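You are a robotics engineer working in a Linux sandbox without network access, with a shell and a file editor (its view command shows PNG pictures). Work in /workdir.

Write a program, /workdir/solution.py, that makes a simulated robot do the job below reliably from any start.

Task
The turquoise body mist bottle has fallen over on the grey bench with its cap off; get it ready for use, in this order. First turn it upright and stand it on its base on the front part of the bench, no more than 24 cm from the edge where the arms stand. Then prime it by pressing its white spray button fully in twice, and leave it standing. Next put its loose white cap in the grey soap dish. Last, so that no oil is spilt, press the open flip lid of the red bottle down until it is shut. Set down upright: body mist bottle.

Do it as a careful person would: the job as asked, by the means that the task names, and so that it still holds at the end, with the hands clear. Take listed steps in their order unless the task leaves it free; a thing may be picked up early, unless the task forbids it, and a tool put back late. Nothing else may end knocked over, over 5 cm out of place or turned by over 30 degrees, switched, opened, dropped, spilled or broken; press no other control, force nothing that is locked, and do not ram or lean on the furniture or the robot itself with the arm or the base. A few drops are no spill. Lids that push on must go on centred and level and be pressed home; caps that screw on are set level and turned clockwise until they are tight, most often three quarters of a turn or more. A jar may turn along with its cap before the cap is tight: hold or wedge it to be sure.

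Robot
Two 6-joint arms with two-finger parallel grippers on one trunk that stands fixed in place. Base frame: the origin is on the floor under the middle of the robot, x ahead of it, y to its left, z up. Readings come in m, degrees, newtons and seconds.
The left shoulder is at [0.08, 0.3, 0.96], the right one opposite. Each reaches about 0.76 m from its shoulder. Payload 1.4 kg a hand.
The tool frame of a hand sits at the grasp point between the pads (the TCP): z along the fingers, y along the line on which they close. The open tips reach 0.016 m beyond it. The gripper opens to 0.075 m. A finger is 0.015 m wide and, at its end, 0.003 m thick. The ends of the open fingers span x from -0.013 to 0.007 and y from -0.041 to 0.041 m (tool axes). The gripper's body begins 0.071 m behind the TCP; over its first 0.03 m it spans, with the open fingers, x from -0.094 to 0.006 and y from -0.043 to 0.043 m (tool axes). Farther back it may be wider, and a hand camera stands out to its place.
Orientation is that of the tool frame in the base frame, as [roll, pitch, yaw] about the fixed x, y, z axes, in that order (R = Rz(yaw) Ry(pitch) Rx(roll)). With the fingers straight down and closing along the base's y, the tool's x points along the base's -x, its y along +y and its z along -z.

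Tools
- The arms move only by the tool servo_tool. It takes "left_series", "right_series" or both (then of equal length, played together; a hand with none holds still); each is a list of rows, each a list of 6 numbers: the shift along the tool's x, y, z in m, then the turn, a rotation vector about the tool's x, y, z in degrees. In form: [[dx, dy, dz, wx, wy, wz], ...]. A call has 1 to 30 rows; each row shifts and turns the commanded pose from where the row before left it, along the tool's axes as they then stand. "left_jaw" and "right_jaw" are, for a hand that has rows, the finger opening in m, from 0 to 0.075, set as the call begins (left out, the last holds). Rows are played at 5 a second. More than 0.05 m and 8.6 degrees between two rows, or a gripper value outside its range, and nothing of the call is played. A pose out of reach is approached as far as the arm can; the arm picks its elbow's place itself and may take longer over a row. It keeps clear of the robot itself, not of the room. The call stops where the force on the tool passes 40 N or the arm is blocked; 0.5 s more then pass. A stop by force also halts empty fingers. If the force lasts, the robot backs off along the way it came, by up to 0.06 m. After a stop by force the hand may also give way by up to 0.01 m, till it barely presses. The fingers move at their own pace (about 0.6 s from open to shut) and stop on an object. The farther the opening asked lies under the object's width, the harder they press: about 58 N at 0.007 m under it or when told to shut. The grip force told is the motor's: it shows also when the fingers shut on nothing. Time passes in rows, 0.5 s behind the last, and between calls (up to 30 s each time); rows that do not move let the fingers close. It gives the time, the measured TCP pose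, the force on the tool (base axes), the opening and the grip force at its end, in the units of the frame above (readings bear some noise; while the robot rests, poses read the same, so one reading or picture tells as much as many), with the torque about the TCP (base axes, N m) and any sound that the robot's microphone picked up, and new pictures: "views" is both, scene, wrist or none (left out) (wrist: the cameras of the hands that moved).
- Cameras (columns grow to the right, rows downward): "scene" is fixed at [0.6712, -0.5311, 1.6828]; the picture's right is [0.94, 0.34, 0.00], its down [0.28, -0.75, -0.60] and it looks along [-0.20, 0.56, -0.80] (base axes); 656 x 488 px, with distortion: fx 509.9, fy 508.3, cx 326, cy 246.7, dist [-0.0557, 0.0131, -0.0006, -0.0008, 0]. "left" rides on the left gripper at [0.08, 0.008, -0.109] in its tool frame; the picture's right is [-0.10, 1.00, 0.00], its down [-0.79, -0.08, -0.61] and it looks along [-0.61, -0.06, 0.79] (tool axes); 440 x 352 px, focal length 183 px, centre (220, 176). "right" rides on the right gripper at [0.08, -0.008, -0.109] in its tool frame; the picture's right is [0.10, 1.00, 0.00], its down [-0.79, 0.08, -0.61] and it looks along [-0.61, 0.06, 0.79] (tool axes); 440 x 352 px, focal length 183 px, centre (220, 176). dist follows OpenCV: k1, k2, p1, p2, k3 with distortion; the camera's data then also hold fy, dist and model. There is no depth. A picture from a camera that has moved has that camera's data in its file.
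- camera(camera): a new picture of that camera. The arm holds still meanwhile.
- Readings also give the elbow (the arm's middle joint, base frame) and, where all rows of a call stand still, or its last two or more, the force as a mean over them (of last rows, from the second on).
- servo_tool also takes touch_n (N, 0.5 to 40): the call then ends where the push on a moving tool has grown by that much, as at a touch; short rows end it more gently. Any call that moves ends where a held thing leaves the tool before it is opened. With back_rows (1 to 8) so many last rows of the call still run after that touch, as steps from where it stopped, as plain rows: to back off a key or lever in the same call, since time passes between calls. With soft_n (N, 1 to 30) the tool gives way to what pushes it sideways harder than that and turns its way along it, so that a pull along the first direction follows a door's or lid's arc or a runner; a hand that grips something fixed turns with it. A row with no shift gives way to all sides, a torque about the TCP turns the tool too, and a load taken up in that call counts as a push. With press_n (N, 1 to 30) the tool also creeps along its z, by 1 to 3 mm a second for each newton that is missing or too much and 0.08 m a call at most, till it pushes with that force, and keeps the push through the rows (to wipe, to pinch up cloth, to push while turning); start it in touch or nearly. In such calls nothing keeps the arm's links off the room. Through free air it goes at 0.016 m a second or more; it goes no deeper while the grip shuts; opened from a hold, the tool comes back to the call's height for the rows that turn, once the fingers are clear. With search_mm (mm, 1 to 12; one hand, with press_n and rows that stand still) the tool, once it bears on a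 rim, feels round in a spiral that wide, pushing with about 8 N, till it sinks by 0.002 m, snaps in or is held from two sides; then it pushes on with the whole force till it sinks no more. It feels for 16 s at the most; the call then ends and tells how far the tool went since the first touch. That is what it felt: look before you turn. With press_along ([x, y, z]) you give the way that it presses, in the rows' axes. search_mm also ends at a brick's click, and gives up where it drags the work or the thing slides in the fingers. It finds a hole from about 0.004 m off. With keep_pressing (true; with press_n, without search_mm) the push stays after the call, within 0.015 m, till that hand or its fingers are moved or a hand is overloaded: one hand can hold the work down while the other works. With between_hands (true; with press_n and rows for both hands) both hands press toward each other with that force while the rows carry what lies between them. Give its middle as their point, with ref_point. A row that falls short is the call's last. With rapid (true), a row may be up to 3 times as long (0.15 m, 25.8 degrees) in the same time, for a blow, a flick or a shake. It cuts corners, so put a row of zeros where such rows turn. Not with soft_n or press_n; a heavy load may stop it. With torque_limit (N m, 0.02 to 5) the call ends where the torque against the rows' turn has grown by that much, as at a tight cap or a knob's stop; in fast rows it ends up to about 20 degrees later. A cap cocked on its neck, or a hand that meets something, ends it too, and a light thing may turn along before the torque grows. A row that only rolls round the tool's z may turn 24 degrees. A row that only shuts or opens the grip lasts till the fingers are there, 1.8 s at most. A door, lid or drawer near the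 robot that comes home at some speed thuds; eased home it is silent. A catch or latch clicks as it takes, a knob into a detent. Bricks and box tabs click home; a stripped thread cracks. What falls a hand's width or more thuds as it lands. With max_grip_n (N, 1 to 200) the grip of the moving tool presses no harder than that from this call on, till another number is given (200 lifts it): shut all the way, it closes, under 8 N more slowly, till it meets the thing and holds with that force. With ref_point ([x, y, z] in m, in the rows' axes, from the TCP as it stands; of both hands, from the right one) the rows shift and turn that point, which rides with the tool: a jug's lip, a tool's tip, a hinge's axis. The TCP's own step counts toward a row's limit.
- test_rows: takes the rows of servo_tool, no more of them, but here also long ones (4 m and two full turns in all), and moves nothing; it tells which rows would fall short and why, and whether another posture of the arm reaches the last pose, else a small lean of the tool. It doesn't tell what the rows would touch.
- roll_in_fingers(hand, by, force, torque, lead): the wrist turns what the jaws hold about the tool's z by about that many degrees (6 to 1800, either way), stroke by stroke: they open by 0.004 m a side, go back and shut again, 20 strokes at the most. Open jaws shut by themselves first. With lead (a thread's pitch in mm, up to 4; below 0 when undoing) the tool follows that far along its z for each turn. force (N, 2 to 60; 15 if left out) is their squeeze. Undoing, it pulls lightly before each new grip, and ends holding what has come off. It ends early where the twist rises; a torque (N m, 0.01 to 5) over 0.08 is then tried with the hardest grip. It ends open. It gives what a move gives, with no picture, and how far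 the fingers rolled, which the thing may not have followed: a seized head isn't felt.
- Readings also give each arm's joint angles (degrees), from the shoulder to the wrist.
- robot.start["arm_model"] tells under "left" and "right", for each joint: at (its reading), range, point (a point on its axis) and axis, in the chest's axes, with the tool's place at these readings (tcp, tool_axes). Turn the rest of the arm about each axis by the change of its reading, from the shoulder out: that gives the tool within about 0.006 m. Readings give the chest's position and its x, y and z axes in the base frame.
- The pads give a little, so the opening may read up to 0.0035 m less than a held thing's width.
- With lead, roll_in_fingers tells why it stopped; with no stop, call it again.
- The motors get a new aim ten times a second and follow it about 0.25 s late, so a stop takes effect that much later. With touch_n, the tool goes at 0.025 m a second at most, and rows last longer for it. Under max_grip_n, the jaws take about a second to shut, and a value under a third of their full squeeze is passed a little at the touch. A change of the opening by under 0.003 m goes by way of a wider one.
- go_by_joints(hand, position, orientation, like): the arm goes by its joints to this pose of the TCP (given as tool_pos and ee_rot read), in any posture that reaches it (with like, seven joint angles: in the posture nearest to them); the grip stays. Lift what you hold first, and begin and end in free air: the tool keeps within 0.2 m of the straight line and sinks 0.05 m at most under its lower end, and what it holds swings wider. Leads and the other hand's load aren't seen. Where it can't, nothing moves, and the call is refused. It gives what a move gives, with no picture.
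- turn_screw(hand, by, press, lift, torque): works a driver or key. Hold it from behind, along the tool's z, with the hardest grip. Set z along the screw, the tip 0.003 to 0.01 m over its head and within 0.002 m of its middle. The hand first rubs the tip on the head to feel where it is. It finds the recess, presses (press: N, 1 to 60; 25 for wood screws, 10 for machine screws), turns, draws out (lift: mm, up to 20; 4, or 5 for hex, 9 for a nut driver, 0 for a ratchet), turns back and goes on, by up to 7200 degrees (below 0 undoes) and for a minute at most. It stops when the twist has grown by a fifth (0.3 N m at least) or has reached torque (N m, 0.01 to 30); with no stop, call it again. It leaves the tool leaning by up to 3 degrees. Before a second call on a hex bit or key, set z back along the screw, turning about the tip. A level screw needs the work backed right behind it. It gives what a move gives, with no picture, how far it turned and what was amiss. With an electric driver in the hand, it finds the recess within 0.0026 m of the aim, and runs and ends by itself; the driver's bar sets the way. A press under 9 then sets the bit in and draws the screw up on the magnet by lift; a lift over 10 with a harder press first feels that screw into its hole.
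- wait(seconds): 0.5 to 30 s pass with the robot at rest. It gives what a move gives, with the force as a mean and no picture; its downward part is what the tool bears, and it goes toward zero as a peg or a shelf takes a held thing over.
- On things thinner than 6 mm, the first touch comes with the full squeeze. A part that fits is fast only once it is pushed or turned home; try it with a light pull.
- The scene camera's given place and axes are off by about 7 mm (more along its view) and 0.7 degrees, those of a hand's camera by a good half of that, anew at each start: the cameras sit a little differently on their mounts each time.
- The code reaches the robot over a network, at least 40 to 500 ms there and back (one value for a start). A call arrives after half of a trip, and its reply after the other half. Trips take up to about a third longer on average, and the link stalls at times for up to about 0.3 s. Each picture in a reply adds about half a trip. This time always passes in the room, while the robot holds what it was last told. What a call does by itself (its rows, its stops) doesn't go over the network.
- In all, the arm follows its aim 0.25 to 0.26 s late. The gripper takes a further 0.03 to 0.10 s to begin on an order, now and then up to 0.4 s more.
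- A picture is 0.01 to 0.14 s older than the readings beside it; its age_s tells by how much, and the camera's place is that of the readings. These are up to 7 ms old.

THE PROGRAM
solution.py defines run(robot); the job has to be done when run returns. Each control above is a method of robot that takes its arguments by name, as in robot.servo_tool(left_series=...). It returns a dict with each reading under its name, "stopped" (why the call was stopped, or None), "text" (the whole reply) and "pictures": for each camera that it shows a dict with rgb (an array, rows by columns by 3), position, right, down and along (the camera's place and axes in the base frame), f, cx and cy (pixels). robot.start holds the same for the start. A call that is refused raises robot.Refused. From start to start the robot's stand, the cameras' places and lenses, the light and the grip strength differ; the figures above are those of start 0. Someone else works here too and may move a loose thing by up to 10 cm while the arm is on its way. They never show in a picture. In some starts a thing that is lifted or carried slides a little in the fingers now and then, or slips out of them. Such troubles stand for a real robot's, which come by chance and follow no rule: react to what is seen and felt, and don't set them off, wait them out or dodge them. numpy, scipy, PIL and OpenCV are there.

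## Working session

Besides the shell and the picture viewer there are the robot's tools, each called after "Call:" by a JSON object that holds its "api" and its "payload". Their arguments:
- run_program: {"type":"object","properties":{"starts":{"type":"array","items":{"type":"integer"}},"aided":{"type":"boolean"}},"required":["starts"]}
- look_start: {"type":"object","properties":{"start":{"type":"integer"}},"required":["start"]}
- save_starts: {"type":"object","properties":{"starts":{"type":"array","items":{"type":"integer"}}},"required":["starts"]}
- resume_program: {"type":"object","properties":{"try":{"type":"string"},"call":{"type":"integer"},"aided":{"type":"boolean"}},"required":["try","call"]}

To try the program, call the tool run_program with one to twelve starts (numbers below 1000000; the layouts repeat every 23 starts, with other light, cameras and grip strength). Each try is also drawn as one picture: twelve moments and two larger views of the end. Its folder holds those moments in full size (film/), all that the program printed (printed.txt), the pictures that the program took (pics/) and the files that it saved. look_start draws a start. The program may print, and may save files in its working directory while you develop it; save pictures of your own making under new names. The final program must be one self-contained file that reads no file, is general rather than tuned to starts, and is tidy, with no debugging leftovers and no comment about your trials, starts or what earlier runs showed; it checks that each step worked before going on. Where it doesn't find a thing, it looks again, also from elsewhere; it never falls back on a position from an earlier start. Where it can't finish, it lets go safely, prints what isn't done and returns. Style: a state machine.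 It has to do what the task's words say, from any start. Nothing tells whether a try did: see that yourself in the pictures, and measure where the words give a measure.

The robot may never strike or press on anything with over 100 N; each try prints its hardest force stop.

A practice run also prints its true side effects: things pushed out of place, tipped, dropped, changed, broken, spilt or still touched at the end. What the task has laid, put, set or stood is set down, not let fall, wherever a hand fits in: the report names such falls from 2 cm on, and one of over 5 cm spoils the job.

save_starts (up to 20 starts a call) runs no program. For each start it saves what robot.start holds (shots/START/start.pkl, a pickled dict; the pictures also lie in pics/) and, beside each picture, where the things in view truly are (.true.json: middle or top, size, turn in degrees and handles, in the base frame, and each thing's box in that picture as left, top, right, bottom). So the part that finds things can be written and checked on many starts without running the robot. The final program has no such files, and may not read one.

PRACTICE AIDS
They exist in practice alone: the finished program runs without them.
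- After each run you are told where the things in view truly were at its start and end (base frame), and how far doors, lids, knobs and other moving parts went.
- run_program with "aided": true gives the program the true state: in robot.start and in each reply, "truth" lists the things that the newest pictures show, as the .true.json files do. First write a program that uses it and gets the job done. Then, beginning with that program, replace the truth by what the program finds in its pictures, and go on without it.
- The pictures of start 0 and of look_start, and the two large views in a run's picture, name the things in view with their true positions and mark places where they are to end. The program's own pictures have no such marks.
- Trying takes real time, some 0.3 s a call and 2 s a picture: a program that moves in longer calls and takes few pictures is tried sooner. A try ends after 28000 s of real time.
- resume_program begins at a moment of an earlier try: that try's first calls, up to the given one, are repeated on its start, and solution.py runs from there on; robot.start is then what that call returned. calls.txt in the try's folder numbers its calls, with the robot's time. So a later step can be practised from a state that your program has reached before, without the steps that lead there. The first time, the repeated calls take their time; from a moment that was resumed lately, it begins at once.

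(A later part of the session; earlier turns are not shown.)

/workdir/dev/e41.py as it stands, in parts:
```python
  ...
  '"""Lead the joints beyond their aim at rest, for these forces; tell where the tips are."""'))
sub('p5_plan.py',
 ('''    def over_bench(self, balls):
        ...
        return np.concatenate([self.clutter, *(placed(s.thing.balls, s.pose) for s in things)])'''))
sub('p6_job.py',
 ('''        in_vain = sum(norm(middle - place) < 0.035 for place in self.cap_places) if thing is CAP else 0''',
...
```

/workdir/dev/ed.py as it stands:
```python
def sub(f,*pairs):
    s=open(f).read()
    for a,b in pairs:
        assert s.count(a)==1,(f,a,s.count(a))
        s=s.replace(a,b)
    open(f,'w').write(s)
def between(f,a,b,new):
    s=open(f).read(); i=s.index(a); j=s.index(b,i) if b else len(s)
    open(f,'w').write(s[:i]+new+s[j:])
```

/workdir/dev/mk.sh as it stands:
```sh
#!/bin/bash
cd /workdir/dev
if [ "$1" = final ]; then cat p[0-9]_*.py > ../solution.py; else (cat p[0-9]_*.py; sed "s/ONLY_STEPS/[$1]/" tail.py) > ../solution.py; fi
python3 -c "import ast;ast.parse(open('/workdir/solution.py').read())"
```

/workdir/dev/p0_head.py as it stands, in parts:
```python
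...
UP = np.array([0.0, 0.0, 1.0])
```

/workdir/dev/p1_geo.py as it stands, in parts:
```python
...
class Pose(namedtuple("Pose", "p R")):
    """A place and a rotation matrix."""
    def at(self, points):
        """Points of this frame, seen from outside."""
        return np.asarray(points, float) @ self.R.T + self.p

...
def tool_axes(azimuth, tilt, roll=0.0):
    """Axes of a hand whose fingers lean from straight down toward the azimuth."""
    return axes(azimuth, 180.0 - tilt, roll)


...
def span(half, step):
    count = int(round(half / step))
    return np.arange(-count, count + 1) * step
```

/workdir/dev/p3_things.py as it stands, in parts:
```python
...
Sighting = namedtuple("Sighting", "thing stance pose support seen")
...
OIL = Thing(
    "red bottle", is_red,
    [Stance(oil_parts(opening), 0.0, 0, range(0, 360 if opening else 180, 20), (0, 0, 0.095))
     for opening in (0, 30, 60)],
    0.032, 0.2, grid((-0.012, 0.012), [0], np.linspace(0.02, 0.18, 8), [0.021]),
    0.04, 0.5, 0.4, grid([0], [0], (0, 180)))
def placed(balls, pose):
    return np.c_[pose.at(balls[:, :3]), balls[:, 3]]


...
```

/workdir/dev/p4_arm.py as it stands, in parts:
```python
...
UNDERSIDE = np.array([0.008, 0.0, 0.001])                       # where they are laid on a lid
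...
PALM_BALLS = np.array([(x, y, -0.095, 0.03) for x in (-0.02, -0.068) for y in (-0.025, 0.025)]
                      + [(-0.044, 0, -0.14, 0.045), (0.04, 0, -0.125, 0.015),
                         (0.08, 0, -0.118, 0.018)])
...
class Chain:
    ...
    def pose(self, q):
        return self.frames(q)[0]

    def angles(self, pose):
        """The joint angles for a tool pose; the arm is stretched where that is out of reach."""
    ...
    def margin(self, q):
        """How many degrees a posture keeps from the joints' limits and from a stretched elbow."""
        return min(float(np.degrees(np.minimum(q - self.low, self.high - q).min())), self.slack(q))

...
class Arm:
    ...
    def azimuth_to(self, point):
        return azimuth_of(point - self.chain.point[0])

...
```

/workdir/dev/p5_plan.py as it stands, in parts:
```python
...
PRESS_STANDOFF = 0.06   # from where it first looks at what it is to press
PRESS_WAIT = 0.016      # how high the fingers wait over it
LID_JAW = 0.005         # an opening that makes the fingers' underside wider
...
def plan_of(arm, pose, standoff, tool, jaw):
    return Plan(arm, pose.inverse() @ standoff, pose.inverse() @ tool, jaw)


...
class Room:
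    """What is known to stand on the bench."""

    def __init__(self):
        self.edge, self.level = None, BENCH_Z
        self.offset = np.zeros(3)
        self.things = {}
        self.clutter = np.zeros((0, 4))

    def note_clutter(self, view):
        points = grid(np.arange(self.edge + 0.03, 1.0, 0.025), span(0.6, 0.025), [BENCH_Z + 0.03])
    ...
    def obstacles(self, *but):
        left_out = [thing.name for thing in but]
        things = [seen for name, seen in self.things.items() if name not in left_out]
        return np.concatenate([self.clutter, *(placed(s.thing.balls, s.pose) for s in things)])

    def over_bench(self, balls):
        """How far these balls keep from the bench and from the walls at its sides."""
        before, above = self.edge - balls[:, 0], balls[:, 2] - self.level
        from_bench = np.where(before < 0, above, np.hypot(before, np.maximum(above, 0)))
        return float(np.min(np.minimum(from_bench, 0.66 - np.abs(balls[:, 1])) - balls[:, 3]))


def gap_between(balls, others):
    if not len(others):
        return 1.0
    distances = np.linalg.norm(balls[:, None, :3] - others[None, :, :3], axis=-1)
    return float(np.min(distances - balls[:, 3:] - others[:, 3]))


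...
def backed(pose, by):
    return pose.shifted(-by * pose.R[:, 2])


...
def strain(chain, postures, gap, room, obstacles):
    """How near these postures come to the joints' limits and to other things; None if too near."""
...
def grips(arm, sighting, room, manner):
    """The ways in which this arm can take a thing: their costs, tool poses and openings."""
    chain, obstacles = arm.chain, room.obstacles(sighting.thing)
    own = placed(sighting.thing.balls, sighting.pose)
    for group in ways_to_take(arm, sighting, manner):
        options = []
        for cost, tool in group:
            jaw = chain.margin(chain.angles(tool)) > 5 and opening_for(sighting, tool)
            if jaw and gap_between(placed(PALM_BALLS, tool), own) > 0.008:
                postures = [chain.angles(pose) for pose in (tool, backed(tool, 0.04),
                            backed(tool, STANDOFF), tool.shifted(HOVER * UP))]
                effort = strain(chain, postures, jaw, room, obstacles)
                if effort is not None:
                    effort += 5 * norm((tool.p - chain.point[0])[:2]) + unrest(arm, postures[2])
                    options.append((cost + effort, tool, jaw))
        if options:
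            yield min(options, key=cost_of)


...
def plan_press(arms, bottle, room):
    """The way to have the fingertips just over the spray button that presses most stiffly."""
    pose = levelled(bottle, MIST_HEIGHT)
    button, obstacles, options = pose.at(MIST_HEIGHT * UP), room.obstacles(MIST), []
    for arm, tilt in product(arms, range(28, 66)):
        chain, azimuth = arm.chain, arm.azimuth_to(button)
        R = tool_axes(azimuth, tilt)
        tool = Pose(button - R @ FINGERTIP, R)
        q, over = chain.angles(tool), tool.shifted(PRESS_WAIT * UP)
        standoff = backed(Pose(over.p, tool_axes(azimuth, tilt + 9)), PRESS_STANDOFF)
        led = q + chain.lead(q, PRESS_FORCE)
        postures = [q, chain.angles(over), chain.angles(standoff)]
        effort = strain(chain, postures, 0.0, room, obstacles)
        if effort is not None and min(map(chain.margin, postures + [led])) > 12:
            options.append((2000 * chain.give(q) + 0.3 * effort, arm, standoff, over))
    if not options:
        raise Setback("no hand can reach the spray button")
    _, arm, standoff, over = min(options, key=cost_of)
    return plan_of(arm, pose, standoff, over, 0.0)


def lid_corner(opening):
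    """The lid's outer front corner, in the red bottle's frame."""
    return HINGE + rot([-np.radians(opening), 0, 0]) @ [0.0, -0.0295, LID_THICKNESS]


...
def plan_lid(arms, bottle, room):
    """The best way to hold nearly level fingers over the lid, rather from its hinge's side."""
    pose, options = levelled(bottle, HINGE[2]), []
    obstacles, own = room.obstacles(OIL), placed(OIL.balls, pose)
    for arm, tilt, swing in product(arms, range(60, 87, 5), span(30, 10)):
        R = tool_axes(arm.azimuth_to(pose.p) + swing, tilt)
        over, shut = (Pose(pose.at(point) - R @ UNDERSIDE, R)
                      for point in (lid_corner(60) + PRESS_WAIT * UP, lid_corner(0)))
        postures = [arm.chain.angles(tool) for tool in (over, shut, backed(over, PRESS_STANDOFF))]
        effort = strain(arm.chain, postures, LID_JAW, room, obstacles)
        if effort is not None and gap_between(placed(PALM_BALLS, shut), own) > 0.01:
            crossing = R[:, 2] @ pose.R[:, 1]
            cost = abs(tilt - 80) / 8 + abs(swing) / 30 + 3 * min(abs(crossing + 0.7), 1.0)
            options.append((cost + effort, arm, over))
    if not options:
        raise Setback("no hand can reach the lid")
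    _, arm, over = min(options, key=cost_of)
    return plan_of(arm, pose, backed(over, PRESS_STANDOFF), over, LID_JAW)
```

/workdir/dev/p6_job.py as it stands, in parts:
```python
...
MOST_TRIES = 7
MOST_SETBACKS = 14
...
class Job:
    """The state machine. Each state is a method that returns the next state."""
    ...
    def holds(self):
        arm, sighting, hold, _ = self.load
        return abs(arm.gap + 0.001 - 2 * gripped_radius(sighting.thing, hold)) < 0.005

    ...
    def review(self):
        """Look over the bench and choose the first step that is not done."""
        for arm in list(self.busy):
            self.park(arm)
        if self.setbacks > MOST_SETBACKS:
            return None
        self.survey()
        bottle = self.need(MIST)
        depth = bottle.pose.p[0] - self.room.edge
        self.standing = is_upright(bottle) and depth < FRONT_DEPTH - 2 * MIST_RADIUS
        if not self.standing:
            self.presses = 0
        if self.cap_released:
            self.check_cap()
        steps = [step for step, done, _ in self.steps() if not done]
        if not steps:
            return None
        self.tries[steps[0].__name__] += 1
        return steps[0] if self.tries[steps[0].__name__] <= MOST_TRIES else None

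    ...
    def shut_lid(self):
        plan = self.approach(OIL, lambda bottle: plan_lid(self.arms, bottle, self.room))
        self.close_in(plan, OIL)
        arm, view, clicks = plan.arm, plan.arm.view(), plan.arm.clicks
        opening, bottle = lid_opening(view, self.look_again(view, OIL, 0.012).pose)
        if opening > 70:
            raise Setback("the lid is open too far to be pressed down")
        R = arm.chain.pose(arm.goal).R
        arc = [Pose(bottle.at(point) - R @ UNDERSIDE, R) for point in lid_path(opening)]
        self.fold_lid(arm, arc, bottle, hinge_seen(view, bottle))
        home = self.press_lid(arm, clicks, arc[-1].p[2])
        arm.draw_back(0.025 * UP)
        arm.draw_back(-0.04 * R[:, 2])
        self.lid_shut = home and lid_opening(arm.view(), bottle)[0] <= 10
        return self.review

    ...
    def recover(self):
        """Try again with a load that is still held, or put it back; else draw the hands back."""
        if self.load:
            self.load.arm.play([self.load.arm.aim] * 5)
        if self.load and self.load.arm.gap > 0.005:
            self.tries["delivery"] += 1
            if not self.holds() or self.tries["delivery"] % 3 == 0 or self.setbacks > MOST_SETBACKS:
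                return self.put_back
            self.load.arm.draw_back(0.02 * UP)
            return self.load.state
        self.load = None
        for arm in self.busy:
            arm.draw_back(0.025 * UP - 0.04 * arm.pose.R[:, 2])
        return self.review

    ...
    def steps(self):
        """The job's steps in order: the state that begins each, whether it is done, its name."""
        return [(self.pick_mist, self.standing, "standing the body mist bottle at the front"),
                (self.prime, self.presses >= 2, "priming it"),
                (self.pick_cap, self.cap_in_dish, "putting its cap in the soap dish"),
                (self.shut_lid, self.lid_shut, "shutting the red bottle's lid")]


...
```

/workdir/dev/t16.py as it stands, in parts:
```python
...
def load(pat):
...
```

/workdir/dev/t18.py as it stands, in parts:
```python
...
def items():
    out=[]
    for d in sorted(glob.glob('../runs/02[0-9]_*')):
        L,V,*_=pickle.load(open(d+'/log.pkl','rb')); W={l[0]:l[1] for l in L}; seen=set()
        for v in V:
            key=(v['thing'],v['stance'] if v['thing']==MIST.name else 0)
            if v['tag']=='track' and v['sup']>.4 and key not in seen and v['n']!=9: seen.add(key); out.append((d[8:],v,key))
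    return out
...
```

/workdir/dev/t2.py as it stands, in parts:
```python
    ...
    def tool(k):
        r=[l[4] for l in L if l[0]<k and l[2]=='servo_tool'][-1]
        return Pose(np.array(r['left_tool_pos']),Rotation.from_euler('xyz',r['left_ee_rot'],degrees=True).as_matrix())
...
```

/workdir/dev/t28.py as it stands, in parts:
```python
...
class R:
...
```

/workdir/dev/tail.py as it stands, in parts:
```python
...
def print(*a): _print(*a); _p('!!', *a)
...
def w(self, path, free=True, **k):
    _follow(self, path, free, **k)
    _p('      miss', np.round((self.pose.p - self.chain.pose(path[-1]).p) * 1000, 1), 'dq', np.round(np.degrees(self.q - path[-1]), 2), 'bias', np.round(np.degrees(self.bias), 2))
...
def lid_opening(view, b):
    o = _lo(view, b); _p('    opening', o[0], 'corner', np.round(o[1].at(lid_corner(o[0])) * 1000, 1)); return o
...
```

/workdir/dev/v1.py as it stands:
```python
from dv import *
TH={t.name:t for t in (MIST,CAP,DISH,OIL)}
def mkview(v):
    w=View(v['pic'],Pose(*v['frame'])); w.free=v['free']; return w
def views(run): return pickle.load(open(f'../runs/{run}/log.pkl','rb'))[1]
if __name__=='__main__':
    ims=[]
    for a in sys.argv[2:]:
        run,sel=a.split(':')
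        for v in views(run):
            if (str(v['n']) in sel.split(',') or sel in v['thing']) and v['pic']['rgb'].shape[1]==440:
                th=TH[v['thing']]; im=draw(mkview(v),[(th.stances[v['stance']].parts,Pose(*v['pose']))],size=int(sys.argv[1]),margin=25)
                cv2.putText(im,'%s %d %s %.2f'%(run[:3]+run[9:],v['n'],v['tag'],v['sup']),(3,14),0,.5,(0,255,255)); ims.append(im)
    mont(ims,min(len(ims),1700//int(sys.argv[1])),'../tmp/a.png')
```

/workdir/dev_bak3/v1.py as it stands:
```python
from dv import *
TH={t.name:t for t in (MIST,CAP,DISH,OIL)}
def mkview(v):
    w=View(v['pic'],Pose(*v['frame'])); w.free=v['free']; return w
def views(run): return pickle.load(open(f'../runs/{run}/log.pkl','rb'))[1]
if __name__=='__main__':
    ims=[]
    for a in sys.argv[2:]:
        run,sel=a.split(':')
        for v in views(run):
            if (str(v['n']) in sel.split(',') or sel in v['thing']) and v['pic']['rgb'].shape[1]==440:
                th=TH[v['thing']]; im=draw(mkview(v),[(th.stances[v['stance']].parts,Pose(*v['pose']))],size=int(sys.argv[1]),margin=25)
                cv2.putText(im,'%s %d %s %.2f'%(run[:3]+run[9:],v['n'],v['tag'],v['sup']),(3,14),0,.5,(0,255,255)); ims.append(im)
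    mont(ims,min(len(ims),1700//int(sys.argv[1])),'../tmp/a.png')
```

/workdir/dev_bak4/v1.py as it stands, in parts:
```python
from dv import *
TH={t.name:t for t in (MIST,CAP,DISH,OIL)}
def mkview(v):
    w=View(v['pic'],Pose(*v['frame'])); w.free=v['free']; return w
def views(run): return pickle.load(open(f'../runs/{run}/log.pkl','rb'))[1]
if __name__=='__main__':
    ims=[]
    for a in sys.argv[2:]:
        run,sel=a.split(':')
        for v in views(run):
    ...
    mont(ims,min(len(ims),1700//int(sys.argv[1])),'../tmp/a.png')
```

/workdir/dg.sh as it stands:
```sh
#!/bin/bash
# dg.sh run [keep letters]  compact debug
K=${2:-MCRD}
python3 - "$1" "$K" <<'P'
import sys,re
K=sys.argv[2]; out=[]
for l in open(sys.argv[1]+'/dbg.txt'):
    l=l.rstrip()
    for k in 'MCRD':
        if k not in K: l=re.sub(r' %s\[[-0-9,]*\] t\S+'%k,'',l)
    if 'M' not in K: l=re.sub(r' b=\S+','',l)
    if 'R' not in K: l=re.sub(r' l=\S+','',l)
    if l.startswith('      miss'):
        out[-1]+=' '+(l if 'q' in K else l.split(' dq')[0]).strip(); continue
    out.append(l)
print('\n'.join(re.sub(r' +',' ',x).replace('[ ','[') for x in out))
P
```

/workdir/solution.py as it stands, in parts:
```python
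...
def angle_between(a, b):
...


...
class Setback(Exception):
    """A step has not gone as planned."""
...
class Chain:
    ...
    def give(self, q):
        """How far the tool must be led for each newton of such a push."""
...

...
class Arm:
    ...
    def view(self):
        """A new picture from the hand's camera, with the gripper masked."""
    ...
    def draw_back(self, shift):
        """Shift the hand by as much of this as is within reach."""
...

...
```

```bash
cd /workdir; ./dg.sh runs/036_start70 R | grep -A400 shut_lid | grep -E 'track|search red|!!|shut_lid' | cut -c1-130 | head -30; cat dev/v6.py dev/t22.py
```

```text
 78 t212 shut_lid/approach/travel r n30 [643. -127.7 1050.1] g4.4 | R[720,-10,932] t0 l=60.0
 79 t216 shut_lid/approach/travel r n17 [674.7 -27. 1072.1] g4.4 | R[720,-10,932] t0 l=60.0 miss [-1. 0.3 -1. ]
 track red bottle st2 sup0.33 seen0.57 p[721. -7. 871.] tilt1.2 az-3 err[-0.3 3. 20.1]
 search red bottle st2 sup0.69 seen1.00 p[733. -16. 849.] tilt0.5 az-0 err[12.1 -6.3 -1.8]
 track red bottle st2 sup0.33 seen0.56 p[721. -7. 871.] tilt1.2 az-3 err[-0.3 3. 20.1]
 search red bottle st2 sup0.69 seen1.00 p[733. -16. 849.] tilt0.5 az-0 err[12.3 -6.1 -1.9]
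!! shut_lid: the red bottle is not where it was seen
 search red bottle st2 sup0.78 seen1.00 p[733. -16. 849.] tilt0.5 az0 err[12.4 -6. -2. ]
 87 t247 shut_lid/approach/travel r n30 [649.2 -112.7 1020.3] g4.4 | R[720,-10,932] t0 l=60.0
 88 t250 shut_lid/approach/travel r n11 [674.2 -27.8 1073.3] g4.4 | R[720,-10,932] t0 l=60.0 miss [-1.4 -0.4 0.1]
 track red bottle st2 sup0.34 seen0.57 p[723. -5. 870.] tilt2.1 az-2 err[-0.1 4.2 19.4]
 search red bottle st2 sup0.68 seen1.00 p[733. -16. 849.] tilt0.5 az-0 err[12.4 -6. -2. ]
 track red bottle st2 sup0.34 seen0.56 p[719. -7. 870.] tilt0.9 az-2 err[-1.9 3.3 19.3]
 search red bottle st2 sup0.68 seen1.00 p[733. -16. 849.] tilt0.5 az-1 err[12.4 -6. -1.9]
!! shut_lid: the red bottle is not where it was seen
 search red bottle st2 sup0.77 seen1.00 p[733. -16. 848.] tilt0.5 az-0 err[12.4 -6. -2.1]
 96 t282 shut_lid/approach/travel r n30 [650.3 -113.6 1020.8] g4.4 | R[720,-10,932] t0 l=60.0
 97 t285 shut_lid/approach/travel r n11 [675.3 -25.6 1074.5] g4.4 | R[720,-10,932] t0 l=60.0 miss [-0.2 1.7 1.4]
 track red bottle st2 sup0.32 seen0.56 p[723. -6. 870.] tilt1.8 az-3 err[0.7 4. 20. ]
 search red bottle st2 sup0.68 seen1.00 p[733. -16. 849.] tilt0.5 az-1 err[12.4 -5.9 -2. ]
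 track red bottle st2 sup0.32 seen0.56 p[719. -7. 870.] tilt0.8 az-1 err[-2. 2.7 19.4]
 search red bottle st2 sup0.68 seen1.00 p[733. -16. 849.] tilt0.4 az-1 err[12.4 -6. -1.9]
!! shut_lid: the red bottle is not where it was seen
 search red bottle st2 sup0.77 seen1.00 p[733. -15. 848.] tilt0.5 az-0 err[12.5 -5.8 -2.1]
105 t315 shut_lid/approach/travel r n30 [649.9 -113.6 1020.8] g4.4 | R[720,-10,932] t0 l=60.0
106 t318 shut_lid/approach/travel r n11 [675.6 -27.3 1074.4] g4.4 | R[720,-10,932] t0 l=60.0 miss [-0.1 -0. 1.3]
 track red bottle st2 sup0.34 seen0.56 p[723. -5. 870.] tilt2.1 az-3 err[-0.2 4.2 19.3]
 search red bottle st2 sup0.68 seen1.00 p[733. -16. 849.] tilt0.4 az-0 err[12.2 -6.3 -1.8]
 track red bottle st2 sup0.34 seen0.56 p[722. -5. 870.] tilt1.9 az-2 err[-0.9 3.9 19.1]
 search red bottle st2 sup0.68 seen1.00 p[733. -16. 849.] tilt0.4 az-0 err[12.4 -6.1 -1.9]
from v1 import *
def full(run,n,k=1.25):
    vs=[v for v in views(run) if v['n']==n]; w=mkview(vs[0])
    im=cv2.resize((255*np.clip(w.rgb[...,::-1]/255,0,1)**.8).astype(np.uint8),None,fx=k,fy=k,interpolation=cv2.INTER_CUBIC)
    for v,col in zip(vs,[(0,255,0),(255,0,255),(0,255,255),(0,0,255)]):
        th=TH[v['thing']]; p=Pose(*v['pose']); l=outline(w,th.stances[v['stance']].parts,p)
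        for u in w.project(p.at(l.points)): cv2.circle(im,tuple(int(a) for a in np.round((u+.5)*k)),1,col,-1)
    cv2.putText(im,run[:3]+run[9:]+' %d '%n+' '.join('%s %.2f'%(v['tag'][0]+v['thing'][:3],v['sup']) for v in vs),(3,16),0,.5,(0,255,255))
    return cv2.resize(im,(550,440)) if im.shape[1]!=550 else im
if __name__=='__main__':
    ims=[full(a.split(':')[0],int(n)) for a in sys.argv[1:] for n in a.split(':')[1].split(',')]
    mont(ims,3,'../tmp/a.png')
import re,glob,sys,numpy as np,collections,pickle
D=collections.defaultdict(list)
for d in sorted(sum([glob.glob('../runs/%s_*'%a) for a in sys.argv[1:]],[])):
    L,V,_,_=pickle.load(open(d+'/log.pkl','rb')); W={n:w for n,w,*_ in L}
    tr=[v for v in V if v['tag']=='track']; ls=[l for l in open(d+'/dbg.txt') if l.startswith('    track')]
    for v,l in zip(tr,ls):
        seen=float(re.search(r'seen([0-9.]+)',l).group(1)); m=v['sup']*min(1,.3+seen)
        sh=np.linalg.norm(v['pose'][0]-v['before'][0])
        D[W[v['n']].replace('/view',''),v['thing'][:4]].append((round(m,2),d[8:].replace('start',''),v['n'],round(1000*sh)))
for k,a in sorted(D.items()): print(k,len(a),'med',np.median([x[0] for x in a]).round(2),'low',' '.join('%.2f@%s:%d(%d)'%x for x in sorted(a)[:4]),'| shift',sorted(x[3] for x in a)[-4:])
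```

```bash
cd /workdir/dev; python3 v6.py 036_start70:80,77 036_start73:84 031_start16:90,96 036_start76:82 2>&1 | tail -3; python3 t22.py 031 036
```

```text
    vs=[v for v in views(run) if v['n']==n]; w=mkview(vs[0])
                                                      ~~^^^
IndexError: list index out of range
('pick_cap/take/approach', 'cap') 24 med 0.72 low 0.58@031_58:56(9) 0.61@031_57:56(20) 0.63@036_66:58(12) 0.63@036_67:58(12) | shift [27, 27, 28, 28]
('pick_cap/take/close_in', 'cap') 24 med 0.7 low 0.64@036_76:59(1) 0.65@031_57:58(4) 0.66@031_58:59(8) 0.66@036_65:61(3) | shift [5, 5, 5, 8]
('pick_mist/take/approach', 'body') 28 med 0.84 low 0.17@036_71:7(34) 0.18@036_67:7(39) 0.21@031_62:7(33) 0.70@031_52:21(14) | shift [33, 34, 34, 39]
('pick_mist/take/approach/first_look/scene_view', 'body') 3 med 0.71 low 0.69@031_62:8(60) 0.71@036_71:8(16) 0.75@036_67:8(16) | shift [16, 16, 60]
('pick_mist/take/close_in', 'body') 25 med 0.73 low 0.62@031_62:13(9) 0.63@031_52:24(2) 0.66@031_53:10(1) 0.68@036_73:10(7) | shift [5, 7, 7, 9]
('place_cap', 'soap') 24 med 0.53 low 0.44@036_76:64(6) 0.46@031_58:65(6) 0.46@036_66:65(10) 0.46@036_72:70(10) | shift [10, 10, 10, 14]
('prime/approach', 'body') 24 med 0.7 low 0.61@031_55:31(19) 0.63@031_51:32(7) 0.66@031_53:32(19) 0.66@031_63:32(20) | shift [39, 40, 41, 45]
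('prime/close_in', 'body') 24 med 0.68 low 0.61@031_55:33(2) 0.62@031_53:35(5) 0.65@031_51:34(3) 0.65@036_74:35(5) | shift [5, 5, 7, 7]
('prime/touch_button', 'body') 48 med 0.69 low 0.60@031_53:37(2) 0.60@031_53:46(0) 0.61@031_55:43(2) 0.63@031_55:35(2) | shift [3, 6, 8, 9]
('shut_lid', 'red ') 24 med 0.52 low 0.28@031_16:96(14) 0.37@031_16:109(5) 0.43@036_72:93(2) 0.44@031_55:81(6) | shift [6, 6, 8, 14]
('shut_lid/approach', 'red ') 32 med 0.55 low 0.21@031_62:87(55) 0.28@036_70:98(26) 0.29@036_70:80(26) 0.29@036_70:89(26) | shift [31, 39, 39, 55]
('shut_lid/approach/first_look/scene_view', 'red ') 8 med 0.29 low 0.27@036_70:99(27) 0.29@036_70:81(26) 0.29@036_70:90(27) 0.29@036_70:108(26) | shift [27, 27, 28, 58]
('shut_lid/close_in', 'red ') 24 med 0.55 low 0.49@031_55:79(6) 0.50@031_51:82(2) 0.50@036_74:85(2) 0.51@031_60:81(2) | shift [6, 9, 10, 10]
```

```bash
cd /workdir/dev; python3 v6.py 036_start70:80 031_start62:87 031_start16:96,109 036_start72:93 031_start55:81 2>&1 | tail -3
```

```text
(no output)
```

View /workdir/tmp/a.png

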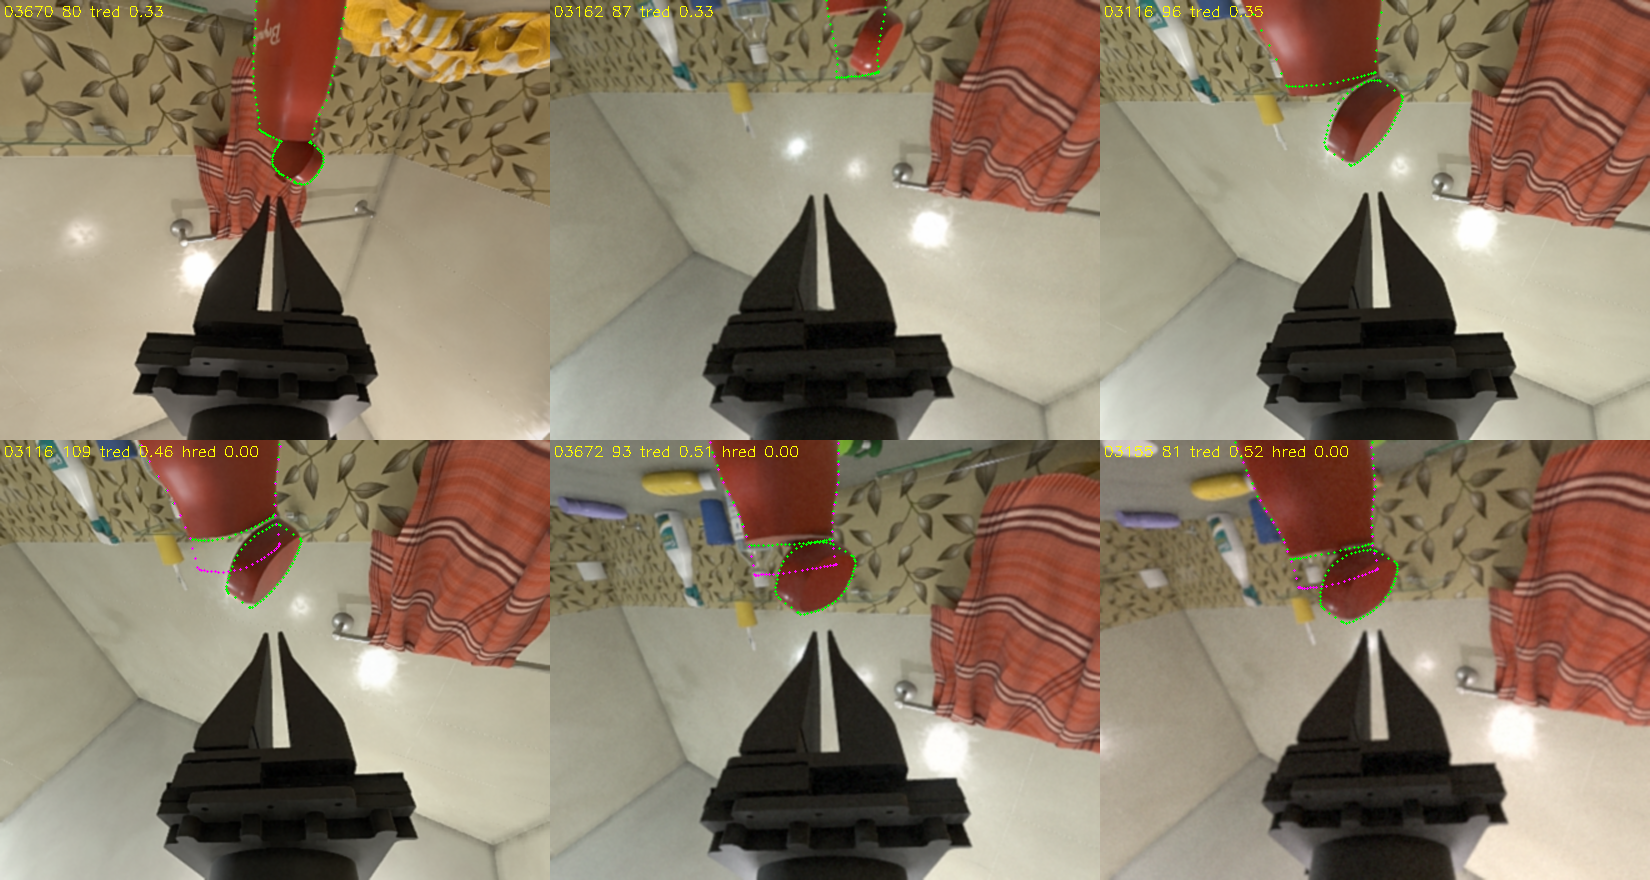

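```bash
cd /workdir; for d in runs/0[23]*; do s=$(grep -m1 -o 'fold_lid/glide [lr]' $d/dbg.txt 2>/dev/null | tail -c2); [ "$s" = r ] && echo -n "${d#runs/} "; done; echo; grep -l fold_lid runs/0[23]*/dbg.txt | wc -l; cat dev/v1.py | head -20; cd dev; python3 - <<'E'
from v1 import *
v=[v for v in views('036_start70') if v['n']==80][0]; w=mkview(v)
for name,(x,y) in dict(body=(238,60),bodyL=(210,70),towelL=(192,90),lid=(232,128),lid2=(250,128),towel=(205,135),towel2=(225,152),wall=(150,60),white=(280,150)).items(): print(name,w.rgb[y,x].round())
v=[v for v in views('031_start16') if v['n']==96][0]; w=mkview(v)
for name,(x,y) in dict(body=(190,30),bodyL=(138,25),bodyL2=(150,50),lidside=(195,95),lidtop=(222,105),towel=(350,100),towel2=(380,140),wall=(260,40),white=(160,130)).items(): print(name,w.rgb[y,x].round())
E
```

```text
29
from dv import *
TH={t.name:t for t in (MIST,CAP,DISH,OIL)}
def mkview(v):
    w=View(v['pic'],Pose(*v['frame'])); w.free=v['free']; return w
def views(run): return pickle.load(open(f'../runs/{run}/log.pkl','rb'))[1]
if __name__=='__main__':
    ims=[]
    for a in sys.argv[2:]:
        run,sel=a.split(':')
        for v in views(run):
            if (str(v['n']) in sel.split(',') or sel in v['thing']) and v['pic']['rgb'].shape[1]==440:
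                th=TH[v['thing']]; im=draw(mkview(v),[(th.stances[v['stance']].parts,Pose(*v['pose']))],size=int(sys.argv[1]),margin=25)
                cv2.putText(im,'%s %d %s %.2f'%(run[:3]+run[9:],v['n'],v['tag'],v['sup']),(3,14),0,.5,(0,255,255)); ims.append(im)
    mont(ims,min(len(ims),1700//int(sys.argv[1])),'../tmp/a.png')
body [123.  36.  21.]
bodyL [108.  38.  20.]
towelL [109.  46.  31.]
lid [78. 22. 10.]
lid2 [81. 26. 16.]
towel [114.  41.  24.]
towel2 [116.  43.  26.]
wall [124. 103.  65.]
white [132. 119.  91.]
body [82. 29. 17.]
bodyL [180. 117. 113.]
bodyL2 [152.  75.  65.]
lidside [64. 18.  9.]
lidtop [138.  73.  58.]
towel [130.  51.  33.]
towel2 [118.  47.  31.]
wall [131. 119.  81.]
white [159. 156. 132.]
```

```bash
cd /workdir/dev; cat > t36.py <<'E'
from t28 import *
st=pickle.load(open('../runs/036_start70/log.pkl','rb'))[2]; j=Job(R(st)); room=j.room; room.edge=.536
for p in ([.72,-.01,.85],[.733,-.016,.849],[.74,-.03,.85],[.75,-.02,.87],[.735,-.0,.81],[.67,-.06,.85],[.69,-.08,.87]):
    b=Sighting(OIL,OIL.stances[2],Pose(np.array(p),np.eye(3)),1,1); room.things[OIL.name]=b; pose=b.pose; print(p)
    for arm in j.arms:
        o=[]
        for tilt,swing in product(range(60,101,5),span(30,10)):
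            R_=tool_axes(arm.azimuth_to(pose.p)+swing,tilt)
            over,shut=(Pose(pose.at(point)-R_@UNDERSIDE,R_) for point in (lid_corner(60)+PRESS_WAIT*UP,lid_corner(0)))
            post=[arm.chain.angles(t) for t in (over,shut,backed(over,PRESS_STANDOFF))]
            eff=strain(arm.chain,post,LID_JAW,room,room.obstacles(OIL)); cr=R_[:,2]@pose.R[:,1]
            o.append((round(abs(tilt-80)/8+abs(swing)/30+3*min(abs(cr+.7),1)+(99 if eff is None else eff),1),tilt,int(swing),[round(arm.chain.margin(q)) for q in post],round(1000*gap_between(placed(PALM_BALLS,shut),placed(OIL.balls,pose)))))
        print('  ',arm.side,sorted(o)[:2],'best margin',max(o,key=lambda x:min(x[3])))
E
python3 t36.py
```

```text
[0.72, -0.01, 0.85]
   left [(np.float64(1.7), 85, 0, [17, 18, 49], 34), (np.float64(1.9), 85, -10, [14, 16, 46], 34)] best margin (np.float64(3.3), 100, 0, [37, 35, 40], 34)
   right [(np.float64(4.0), 85, 0, [16, 32, 48], 43), (np.float64(4.2), 90, 0, [26, 38, 55], 43)] best margin (np.float64(5.5), 100, 0, [36, 45, 40], 43)
[0.733, -0.016, 0.849]
   left [(np.float64(2.5), 90, 0, [16, 16, 50], 34), (np.float64(2.6), 95, -10, [21, 20, 52], 34)] best margin (np.float64(3.3), 100, 0, [29, 26, 42], 34)
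   right [(np.float64(4.3), 90, 0, [19, 33, 51], 43), (np.float64(4.7), 90, -10, [16, 31, 49], 40)] best margin (np.float64(5.5), 100, 0, [31, 40, 42], 43)
[0.74, -0.03, 0.85]
   left [(np.float64(3.6), 95, 0, [14, 11, 50], 34), (np.float64(3.7), 100, 0, [20, 17, 45], 34)] best margin (np.float64(3.7), 100, 0, [20, 17, 45], 34)
   right [(np.float64(4.4), 90, 0, [18, 32, 51], 42), (np.float64(4.8), 90, -10, [15, 30, 48], 40)] best margin (np.float64(5.5), 100, 0, [30, 39, 42], 43)
[0.75, -0.02, 0.87]
   left [(np.float64(4.6), 100, 0, [11, 8, 49], 34), (np.float64(99.7), 80, -20, [-11, -11, -11], 34)] best margin (np.float64(4.6), 100, 0, [11, 8, 49], 34)
   right [(np.float64(5.7), 100, 0, [18, 30, 48], 43), (np.float64(5.9), 95, 0, [10, 26, 48], 43)] best margin (np.float64(5.7), 100, 0, [18, 30, 48], 43)
[0.735, -0.0, 0.81]
   left [(np.float64(1.6), 85, 0, [20, 19, 51], 34), (np.float64(1.7), 85, -10, [17, 17, 49], 34)] best margin (np.float64(3.4), 100, 0, [36, 32, 35], 34)
   right [(np.float64(4.2), 90, 0, [21, 33, 53], 43), (np.float64(4.5), 85, 0, [12, 27, 47], 43)] best margin (np.float64(5.5), 100, 0, [31, 39, 36], 43)
[0.67, -0.06, 0.85]
   left [(np.float64(0.6), 80, -10, [20, 21, 47], 34), (np.float64(0.6), 80, 0, [22, 23, 49], 34)] best margin (np.float64(2.5), 95, 0, [44, 42, 47], 34)
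   right [(np.float64(2.7), 80, -30, [30, 44, 45], 36), (np.float64(2.8), 80, -20, [39, 50, 57], 37)] best margin (np.float64(4.6), 90, 10, [56, 53, 54], 45)
[0.69, -0.08, 0.87]
   left [(np.float64(2.1), 90, 0, [18, 17, 50], 34), (np.float64(2.3), 90, -10, [14, 14, 48], 34)] best margin (np.float64(3.1), 100, 0, [31, 28, 45], 34)
   right [(np.float64(2.7), 80, -20, [28, 42, 49], 37), (np.float64(2.9), 80, -30, [16, 34, 39], 35)] best margin (np.float64(4.2), 90, 0, [49, 58, 59], 42)
```

```bash
cd /workdir/dev; cat > e42.py <<'E'
from ed import *
sub('p5_plan.py',
 ('''    """What is known to stand on the bench."""
''','''    """What is known to stand on the bench, and how hands were set when a try went wrong."""
'''),
 ('''        self.clutter = np.zeros((0, 4))
''','''        self.clutter = np.zeros((0, 4))
        self.failures = []
'''),
 ('''    def over_bench(self, balls):''','''    def staleness(self, arm, R):
        """The cost of pointing a hand about as it pointed when a try went wrong."""
        return sum(max(0.0, 1.5 - angle_between(R[:, 2], pointing) / 30)
                   for other, pointing in self.failures if other is arm)

    def over_bench(self, balls):'''),
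 ("options.append((cost + effort, tool, jaw))", "options.append((cost + effort + room.staleness(arm, tool.R), tool, jaw))"),
 ('''            options.append((2000 * chain.give(q) + 0.3 * effort, arm, standoff, over))''',
  '''            cost = 2000 * chain.give(q) + 0.3 * (effort + room.staleness(arm, R))
            options.append((cost, arm, standoff, over))'''),
 ('''    for arm, tilt, swing in product(arms, range(60, 87, 5), span(30, 10)):
        R = tool_axes(arm.azimuth_to(pose.p) + swing, tilt)
''','''    for arm, tilt, swing in product(arms, range(60, 96, 5), span(30, 10)):
        azimuth = arm.azimuth_to(pose.p) + swing
        R = tool_axes(azimuth, tilt)
'''),
 ('''        postures = [arm.chain.angles(tool) for tool in (over, shut, backed(over, PRESS_STANDOFF))]
''','''        standoff = backed(Pose(over.p, tool_axes(azimuth, min(tilt, 74))), PRESS_STANDOFF)
        postures = [arm.chain.angles(tool) for tool in (over, shut, standoff)]
'''),
 ('''            options.append((cost + effort, arm, over))''','''            options.append((cost + effort + room.staleness(arm, R), arm, standoff, over))'''),
 ('''    _, arm, over = min(options, key=cost_of)
    return plan_of(arm, pose, backed(over, PRESS_STANDOFF), over, LID_JAW)''','''    _, arm, standoff, over = min(options, key=cost_of)
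    return plan_of(arm, pose, standoff, over, LID_JAW)'''))
sub('p6_job.py',
 ('''        self.tries[steps[0].__name__] += 1
        return steps[0] if self.tries[steps[0].__name__] <= MOST_TRIES else None''',
  '''        if not self.tries[steps[0]]:
            self.room.failures.clear()
        self.tries[steps[0]] += 1
        return steps[0] if self.tries[steps[0]] <= MOST_TRIES else None'''),
 ('''            self.tries["delivery"] += 1
            if not self.holds() or self.tries["delivery"] % 3 == 0 or self.setbacks > MOST_SETBACKS:''',
  '''            self.tries[self.load.state] += 1
            weary = self.tries[self.load.state] % 3 == 0 or self.setbacks > MOST_SETBACKS
            if weary or not self.holds():'''),
 ('''        for arm in self.busy:
            arm.draw_back(0.025 * UP - 0.04 * arm.pose.R[:, 2])''','''        for arm in self.busy:
            self.room.failures.append((arm, arm.pose.R[:, 2]))
            arm.draw_back(0.025 * UP - 0.04 * arm.pose.R[:, 2])'''),
 ('''        self.lid_shut = home and lid_opening(arm.view(), bottle)[0] <= 10
        return self.review''','''        if not home or lid_opening(arm.view(), bottle)[0] > 10:
            raise Setback("the lid has not stayed shut")
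        self.lid_shut = True
        return self.review'''))
E
python3 e42.py; cat > tail_right.py <<'E'

_pl = plan_lid
def plan_lid(arms, bottle, room): return _pl(arms[1:], bottle, room)
E
./mk.sh 3; cat tail_right.py >> ../solution.py; grep -n "steps" tail.py
```

```text
65:    _steps = Job.steps
66:    Job.steps = lambda s: [x for i, x in enumerate(_steps(s)) if i in _ONLY]
```

Call:
{"api": "run_program", "payload": {"starts": [70,16,66,69,62,75], "aided": true}}

```text
start 70: the program ran to its end; ended at 279 s after 90 calls; force stops 0; side effects: none; picture: runs/037_start70/film.png
truly, at the start (base frame, m): body mist bottle middle [0.599, 0.23, 0.872], turned -90.0 degrees; bench front top [0.648, 0.0, 0.85], turned -180.0 degrees; body mist spray button middle [0.506, 0.23, 0.872], slid to -0.0 (shut 0.0, open 0.005); spray cap middle [0.62, -0.11, 0.874], turned -180.0 degrees; soap dish middle [0.72, -0.2, 0.862], turned -180.0 degrees; hair oil flip lid middle [0.72, 0.003, 1.031], turned to 60.0 degrees (shut 0.0, open 150.0); soap sliver middle [0.72, -0.2, 0.863], turned -174.0 degrees; hair oil bottle middle [0.72, -0.01, 0.932], turned 0.0 degrees
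truly, at the end (base frame, m): body mist bottle middle [0.599, 0.23, 0.872], turned -90.0 degrees; bench front top [0.648, 0.0, 0.85], turned -180.0 degrees; body mist spray button middle [0.506, 0.23, 0.872], slid to -0.0 (shut 0.0, open 0.005); spray cap middle [0.62, -0.11, 0.874], turned -180.0 degrees; soap dish middle [0.72, -0.2, 0.862], turned -180.0 degrees; hair oil flip lid middle [0.72, 0.003, 1.031], turned to 60.0 degrees (shut 0.0, open 150.0); soap sliver middle [0.72, -0.2, 0.863], turned -174.0 degrees
truly, parts that move: body mist spray button slides from 0 (shut) to 5 (open) mm: -0 at the start, -0 to -0 on the way, -0 at the end; hair oil flip lid turns from 0 (shut) to 150 (open) degrees: 60 at the start, 60 to 60 on the way, 60 at the end; conditioner pump slides from 0 (shut) to 14 (open) mm: -0 at the start, -0 to -0 on the way, -0 at the end
shut_lid: the red bottle is not where it was seen
shut_lid: the red bottle is not where it was seen
shut_lid: the red bottle is not where it was seen
shut_lid: the red bottle is not where it was seen
shut_lid: the red bottle is not where it was seen
shut_lid: the red bottle is not where it was seen
shut_lid: the red bottle is not where it was seen
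Not done: shutting the red bottle's lid.

start 16: the program ran to its end; ended at 205 s after 68 calls; force stops 0; side effects: none; picture: runs/037_start16/film.png
truly, at the start (base frame, m): body mist bottle middle [0.599, 0.23, 0.872], turned -90.0 degrees; bench front top [0.648, 0.0, 0.85], turned -180.0 degrees; body mist spray button middle [0.506, 0.23, 0.872], slid to -0.0 (shut 0.0, open 0.005); spray cap middle [0.62, -0.11, 0.874], turned -180.0 degrees; soap dish middle [0.72, -0.2, 0.862], turned -180.0 degrees; hair oil flip lid middle [0.72, 0.003, 1.031], turned to 60.0 degrees (shut 0.0, open 150.0); soap sliver middle [0.72, -0.2, 0.863], turned -174.0 degrees; hair oil bottle middle [0.72, -0.01, 0.932], turned 0.0 degrees
truly, at the end (base frame, m): body mist bottle middle [0.599, 0.23, 0.872], turned -90.0 degrees; bench front top [0.648, 0.0, 0.85], turned -180.0 degrees; body mist spray button middle [0.506, 0.23, 0.872], slid to -0.0 (shut 0.0, open 0.005); spray cap middle [0.62, -0.11, 0.874], turned -180.0 degrees; soap dish middle [0.72, -0.2, 0.862], turned -180.0 degrees; hair oil flip lid middle [0.72, 0.003, 1.031], turned to 60.0 degrees (shut 0.0, open 150.0); soap sliver middle [0.72, -0.2, 0.863], turned -174.0 degrees
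truly, parts that move: body mist spray button slides from 0 (shut) to 5 (open) mm: -0 at the start, -0 to -0 on the way, -0 at the end; hair oil flip lid turns from 0 (shut) to 150 (open) degrees: 60 at the start, 60 to 60 on the way, 60 at the end; conditioner pump slides from 0 (shut) to 14 (open) mm: -0 at the start, -0 to -0 on the way, -0 at the end
shut_lid: the red bottle is not where it was seen
shut_lid: the red bottle is not where it was seen
shut_lid: the red bottle is not where it was seen
shut_lid: the red bottle is not where it was seen
shut_lid: the red bottle is not where it was seen
shut_lid: the red bottle is not where it was seen
shut_lid: the red bottle is not where it was seen
Not done: shutting the red bottle's lid.

start 66: the program ran to its end; ended at 317 s after 116 calls; force stops 0; side effects: none; picture: runs/037_start66/film.png
truly, at the start (base frame, m): body mist bottle middle [0.549, 0.23, 0.872], turned -90.0 degrees; bench front top [0.598, 0.0, 0.85], turned -180.0 degrees; body mist spray button middle [0.456, 0.23, 0.872], slid to -0.0 (shut 0.0, open 0.005); spray cap middle [0.57, -0.11, 0.874], turned -180.0 degrees; soap dish middle [0.67, -0.2, 0.862], turned -180.0 degrees; hair oil flip lid middle [0.67, 0.003, 1.031], turned to 60.0 degrees (shut 0.0, open 150.0); soap sliver middle [0.67, -0.2, 0.863], turned -174.0 degrees; hair oil bottle middle [0.67, -0.01, 0.932], turned 0.0 degrees; top bench drawer middle [0.727, 0.502, 0.729], slid to -0.0 (shut 0.0, open 0.475)
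truly, at the end (base frame, m): body mist bottle middle [0.549, 0.23, 0.872], turned -90.0 degrees; bench front top [0.598, 0.0, 0.85], turned -180.0 degrees; body mist spray button middle [0.456, 0.23, 0.872], slid to -0.0 (shut 0.0, open 0.005); spray cap middle [0.57, -0.11, 0.874], turned -180.0 degrees; soap dish middle [0.67, -0.2, 0.862], turned -180.0 degrees; hair oil flip lid middle [0.67, -0.01, 1.02], turned to -0.0 degrees (shut 0.0, open 150.0); soap sliver middle [0.67, -0.2, 0.863], turned -174.0 degrees
truly, parts that move: body mist spray button slides from 0 (shut) to 5 (open) mm: -0 at the start, -0 to -0 on the way, -0 at the end; hair oil flip lid turns from 0 (shut) to 150 (open) degrees: 60 at the start, -0 to 60 on the way, -0 at the end; top bench drawer slides from 0 (shut) to 475 (open) mm: -0 at the start, -0 to -0 on the way, -0 at the end; conditioner pump slides from 0 (shut) to 14 (open) mm: -0 at the start, -0 to -0 on the way, -0 at the end
shut_lid: the red bottle is not where it was seen
shut_lid: no hand comes to rest before the red bottle
shut_lid: the red bottle is not where it was seen
shut_lid: the red bottle leans instead of its lid
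shut_lid: the red bottle is not where it was seen
shut_lid: the red bottle is not where it was seen
The job is done.

start 69: the program ran to its end; ended at 65 s after 35 calls; force stops 0; side effects: none; picture: runs/037_start69/film.png
truly, at the start (base frame, m): body mist bottle middle [0.549, 0.18, 0.872], turned -90.0 degrees; bench front top [0.598, -0.05, 0.85], turned -180.0 degrees; body mist spray button middle [0.456, 0.18, 0.872], slid to -0.0 (shut 0.0, open 0.005); spray cap middle [0.57, -0.16, 0.874], turned -180.0 degrees; soap dish middle [0.67, -0.25, 0.862], turned -180.0 degrees; hair oil flip lid middle [0.67, -0.047, 1.031], turned to 60.0 degrees (shut 0.0, open 150.0); soap sliver middle [0.67, -0.25, 0.863], turned -174.0 degrees; hair oil bottle middle [0.67, -0.06, 0.932], turned 0.0 degrees; top bench drawer middle [0.727, 0.452, 0.729], slid to -0.0 (shut 0.0, open 0.475); rolled towel middle [0.619, -0.385, 0.513], turned -87.0 degrees
truly, at the end (base frame, m): body mist bottle middle [0.549, 0.18, 0.872], turned -90.0 degrees; bench front top [0.598, -0.05, 0.85], turned -180.0 degrees; body mist spray button middle [0.456, 0.18, 0.872], slid to -0.0 (shut 0.0, open 0.005); spray cap middle [0.57, -0.16, 0.874], turned -180.0 degrees; soap dish middle [0.67, -0.25, 0.862], turned -180.0 degrees; hair oil flip lid middle [0.67, -0.06, 1.02], turned to -0.0 degrees (shut 0.0, open 150.0); soap sliver middle [0.67, -0.25, 0.863], turned -174.0 degrees; hair oil bottle middle [0.67, -0.06, 0.932], turned 0.0 degrees
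truly, parts that move: body mist spray button slides from 0 (shut) to 5 (open) mm: -0 at the start, -0 to -0 on the way, -0 at the end; hair oil flip lid turns from 0 (shut) to 150 (open) degrees: 60 at the start, -0 to 60 on the way, -0 at the end; top bench drawer slides from 0 (shut) to 475 (open) mm: -0 at the start, -0 to -0 on the way, -0 at the end; conditioner pump slides from 0 (shut) to 14 (open) mm: -0 at the start, -0 to -0 on the way, -0 at the end
The job is done.

start 62: the program ran to its end; ended at 226 s after 82 calls; force stops 0; side effects: none; picture: runs/037_start62/film.png
truly, at the start (base frame, m): body mist bottle middle [0.599, 0.23, 0.872], turned -90.0 degrees; bench front top [0.648, 0.0, 0.85], turned -180.0 degrees; body mist spray button middle [0.506, 0.23, 0.872], slid to -0.0 (shut 0.0, open 0.005); spray cap middle [0.62, -0.11, 0.874], turned -180.0 degrees; soap dish middle [0.72, -0.2, 0.862], turned -180.0 degrees; hair oil flip lid middle [0.72, 0.003, 1.031], turned to 60.0 degrees (shut 0.0, open 150.0); soap sliver middle [0.72, -0.2, 0.863], turned -174.0 degrees; hair oil bottle middle [0.72, -0.01, 0.932], turned 0.0 degrees
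truly, at the end (base frame, m): body mist bottle middle [0.599, 0.23, 0.872], turned -90.0 degrees; bench front top [0.648, 0.0, 0.85], turned -180.0 degrees; body mist spray button middle [0.506, 0.23, 0.872], slid to -0.0 (shut 0.0, open 0.005); spray cap middle [0.62, -0.11, 0.874], turned -180.0 degrees; soap dish middle [0.72, -0.2, 0.862], turned -180.0 degrees; hair oil flip lid middle [0.72, 0.003, 1.031], turned to 60.0 degrees (shut 0.0, open 150.0); soap sliver middle [0.72, -0.2, 0.863], turned -174.0 degrees
truly, parts that move: body mist spray button slides from 0 (shut) to 5 (open) mm: -0 at the start, -0 to -0 on the way, -0 at the end; hair oil flip lid turns from 0 (shut) to 150 (open) degrees: 60 at the start, 60 to 60 on the way, 60 at the end; conditioner pump slides from 0 (shut) to 14 (open) mm: -0 at the start, -0 to -0 on the way, -0 at the end
shut_lid: the red bottle is not where it was seen
shut_lid: the red bottle is not where it was seen
shut_lid: the red bottle is not where it was seen
shut_lid: the red bottle is not where it was seen
shut_lid: the red bottle is not where it was seen
shut_lid: the red bottle is not where it was seen
shut_lid: the red bottle is not where it was seen
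Not done: shutting the red bottle's lid.

start 75: the program ran to its end; ended at 63 s after 34 calls; force stops 0; side effects: none; picture: runs/037_start75/film.png
truly, at the start (base frame, m): body mist bottle middle [0.549, 0.18, 0.872], turned -90.0 degrees; bench front top [0.598, -0.05, 0.85], turned -180.0 degrees; body mist spray button middle [0.456, 0.18, 0.872], slid to -0.0 (shut 0.0, open 0.005); spray cap middle [0.57, -0.16, 0.874], turned -180.0 degrees; soap dish middle [0.67, -0.25, 0.862], turned -180.0 degrees; hair oil flip lid middle [0.67, -0.047, 1.031], turned to 60.0 degrees (shut 0.0, open 150.0); soap sliver middle [0.67, -0.25, 0.863], turned -174.0 degrees; hair oil bottle middle [0.67, -0.06, 0.932], turned 0.0 degrees; top bench drawer middle [0.727, 0.452, 0.729], slid to -0.0 (shut 0.0, open 0.475); rolled towel middle [0.619, -0.385, 0.513], turned -87.0 degrees
truly, at the end (base frame, m): body mist bottle middle [0.549, 0.18, 0.872], turned -90.0 degrees; bench front top [0.598, -0.05, 0.85], turned -180.0 degrees; body mist spray button middle [0.456, 0.18, 0.872], slid to -0.0 (shut 0.0, open 0.005); spray cap middle [0.57, -0.16, 0.874], turned -180.0 degrees; soap dish middle [0.67, -0.25, 0.862], turned -180.0 degrees; hair oil flip lid middle [0.67, -0.06, 1.02], turned to -0.0 degrees (shut 0.0, open 150.0); soap sliver middle [0.67, -0.25, 0.863], turned -174.0 degrees; hair oil bottle middle [0.67, -0.06, 0.932], turned 0.0 degrees
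truly, parts that move: body mist spray button slides from 0 (shut) to 5 (open) mm: -0 at the start, -0 to -0 on the way, -0 at the end; hair oil flip lid turns from 0 (shut) to 150 (open) degrees: 60 at the start, -0 to 60 on the way, -0 at the end; top bench drawer slides from 0 (shut) to 475 (open) mm: -0 at the start, -0 to -0 on the way, -0 at the end; conditioner pump slides from 0 (shut) to 14 (open) mm: -0 at the start, -0 to -0 on the way, -0 at the end
The job is done.
```

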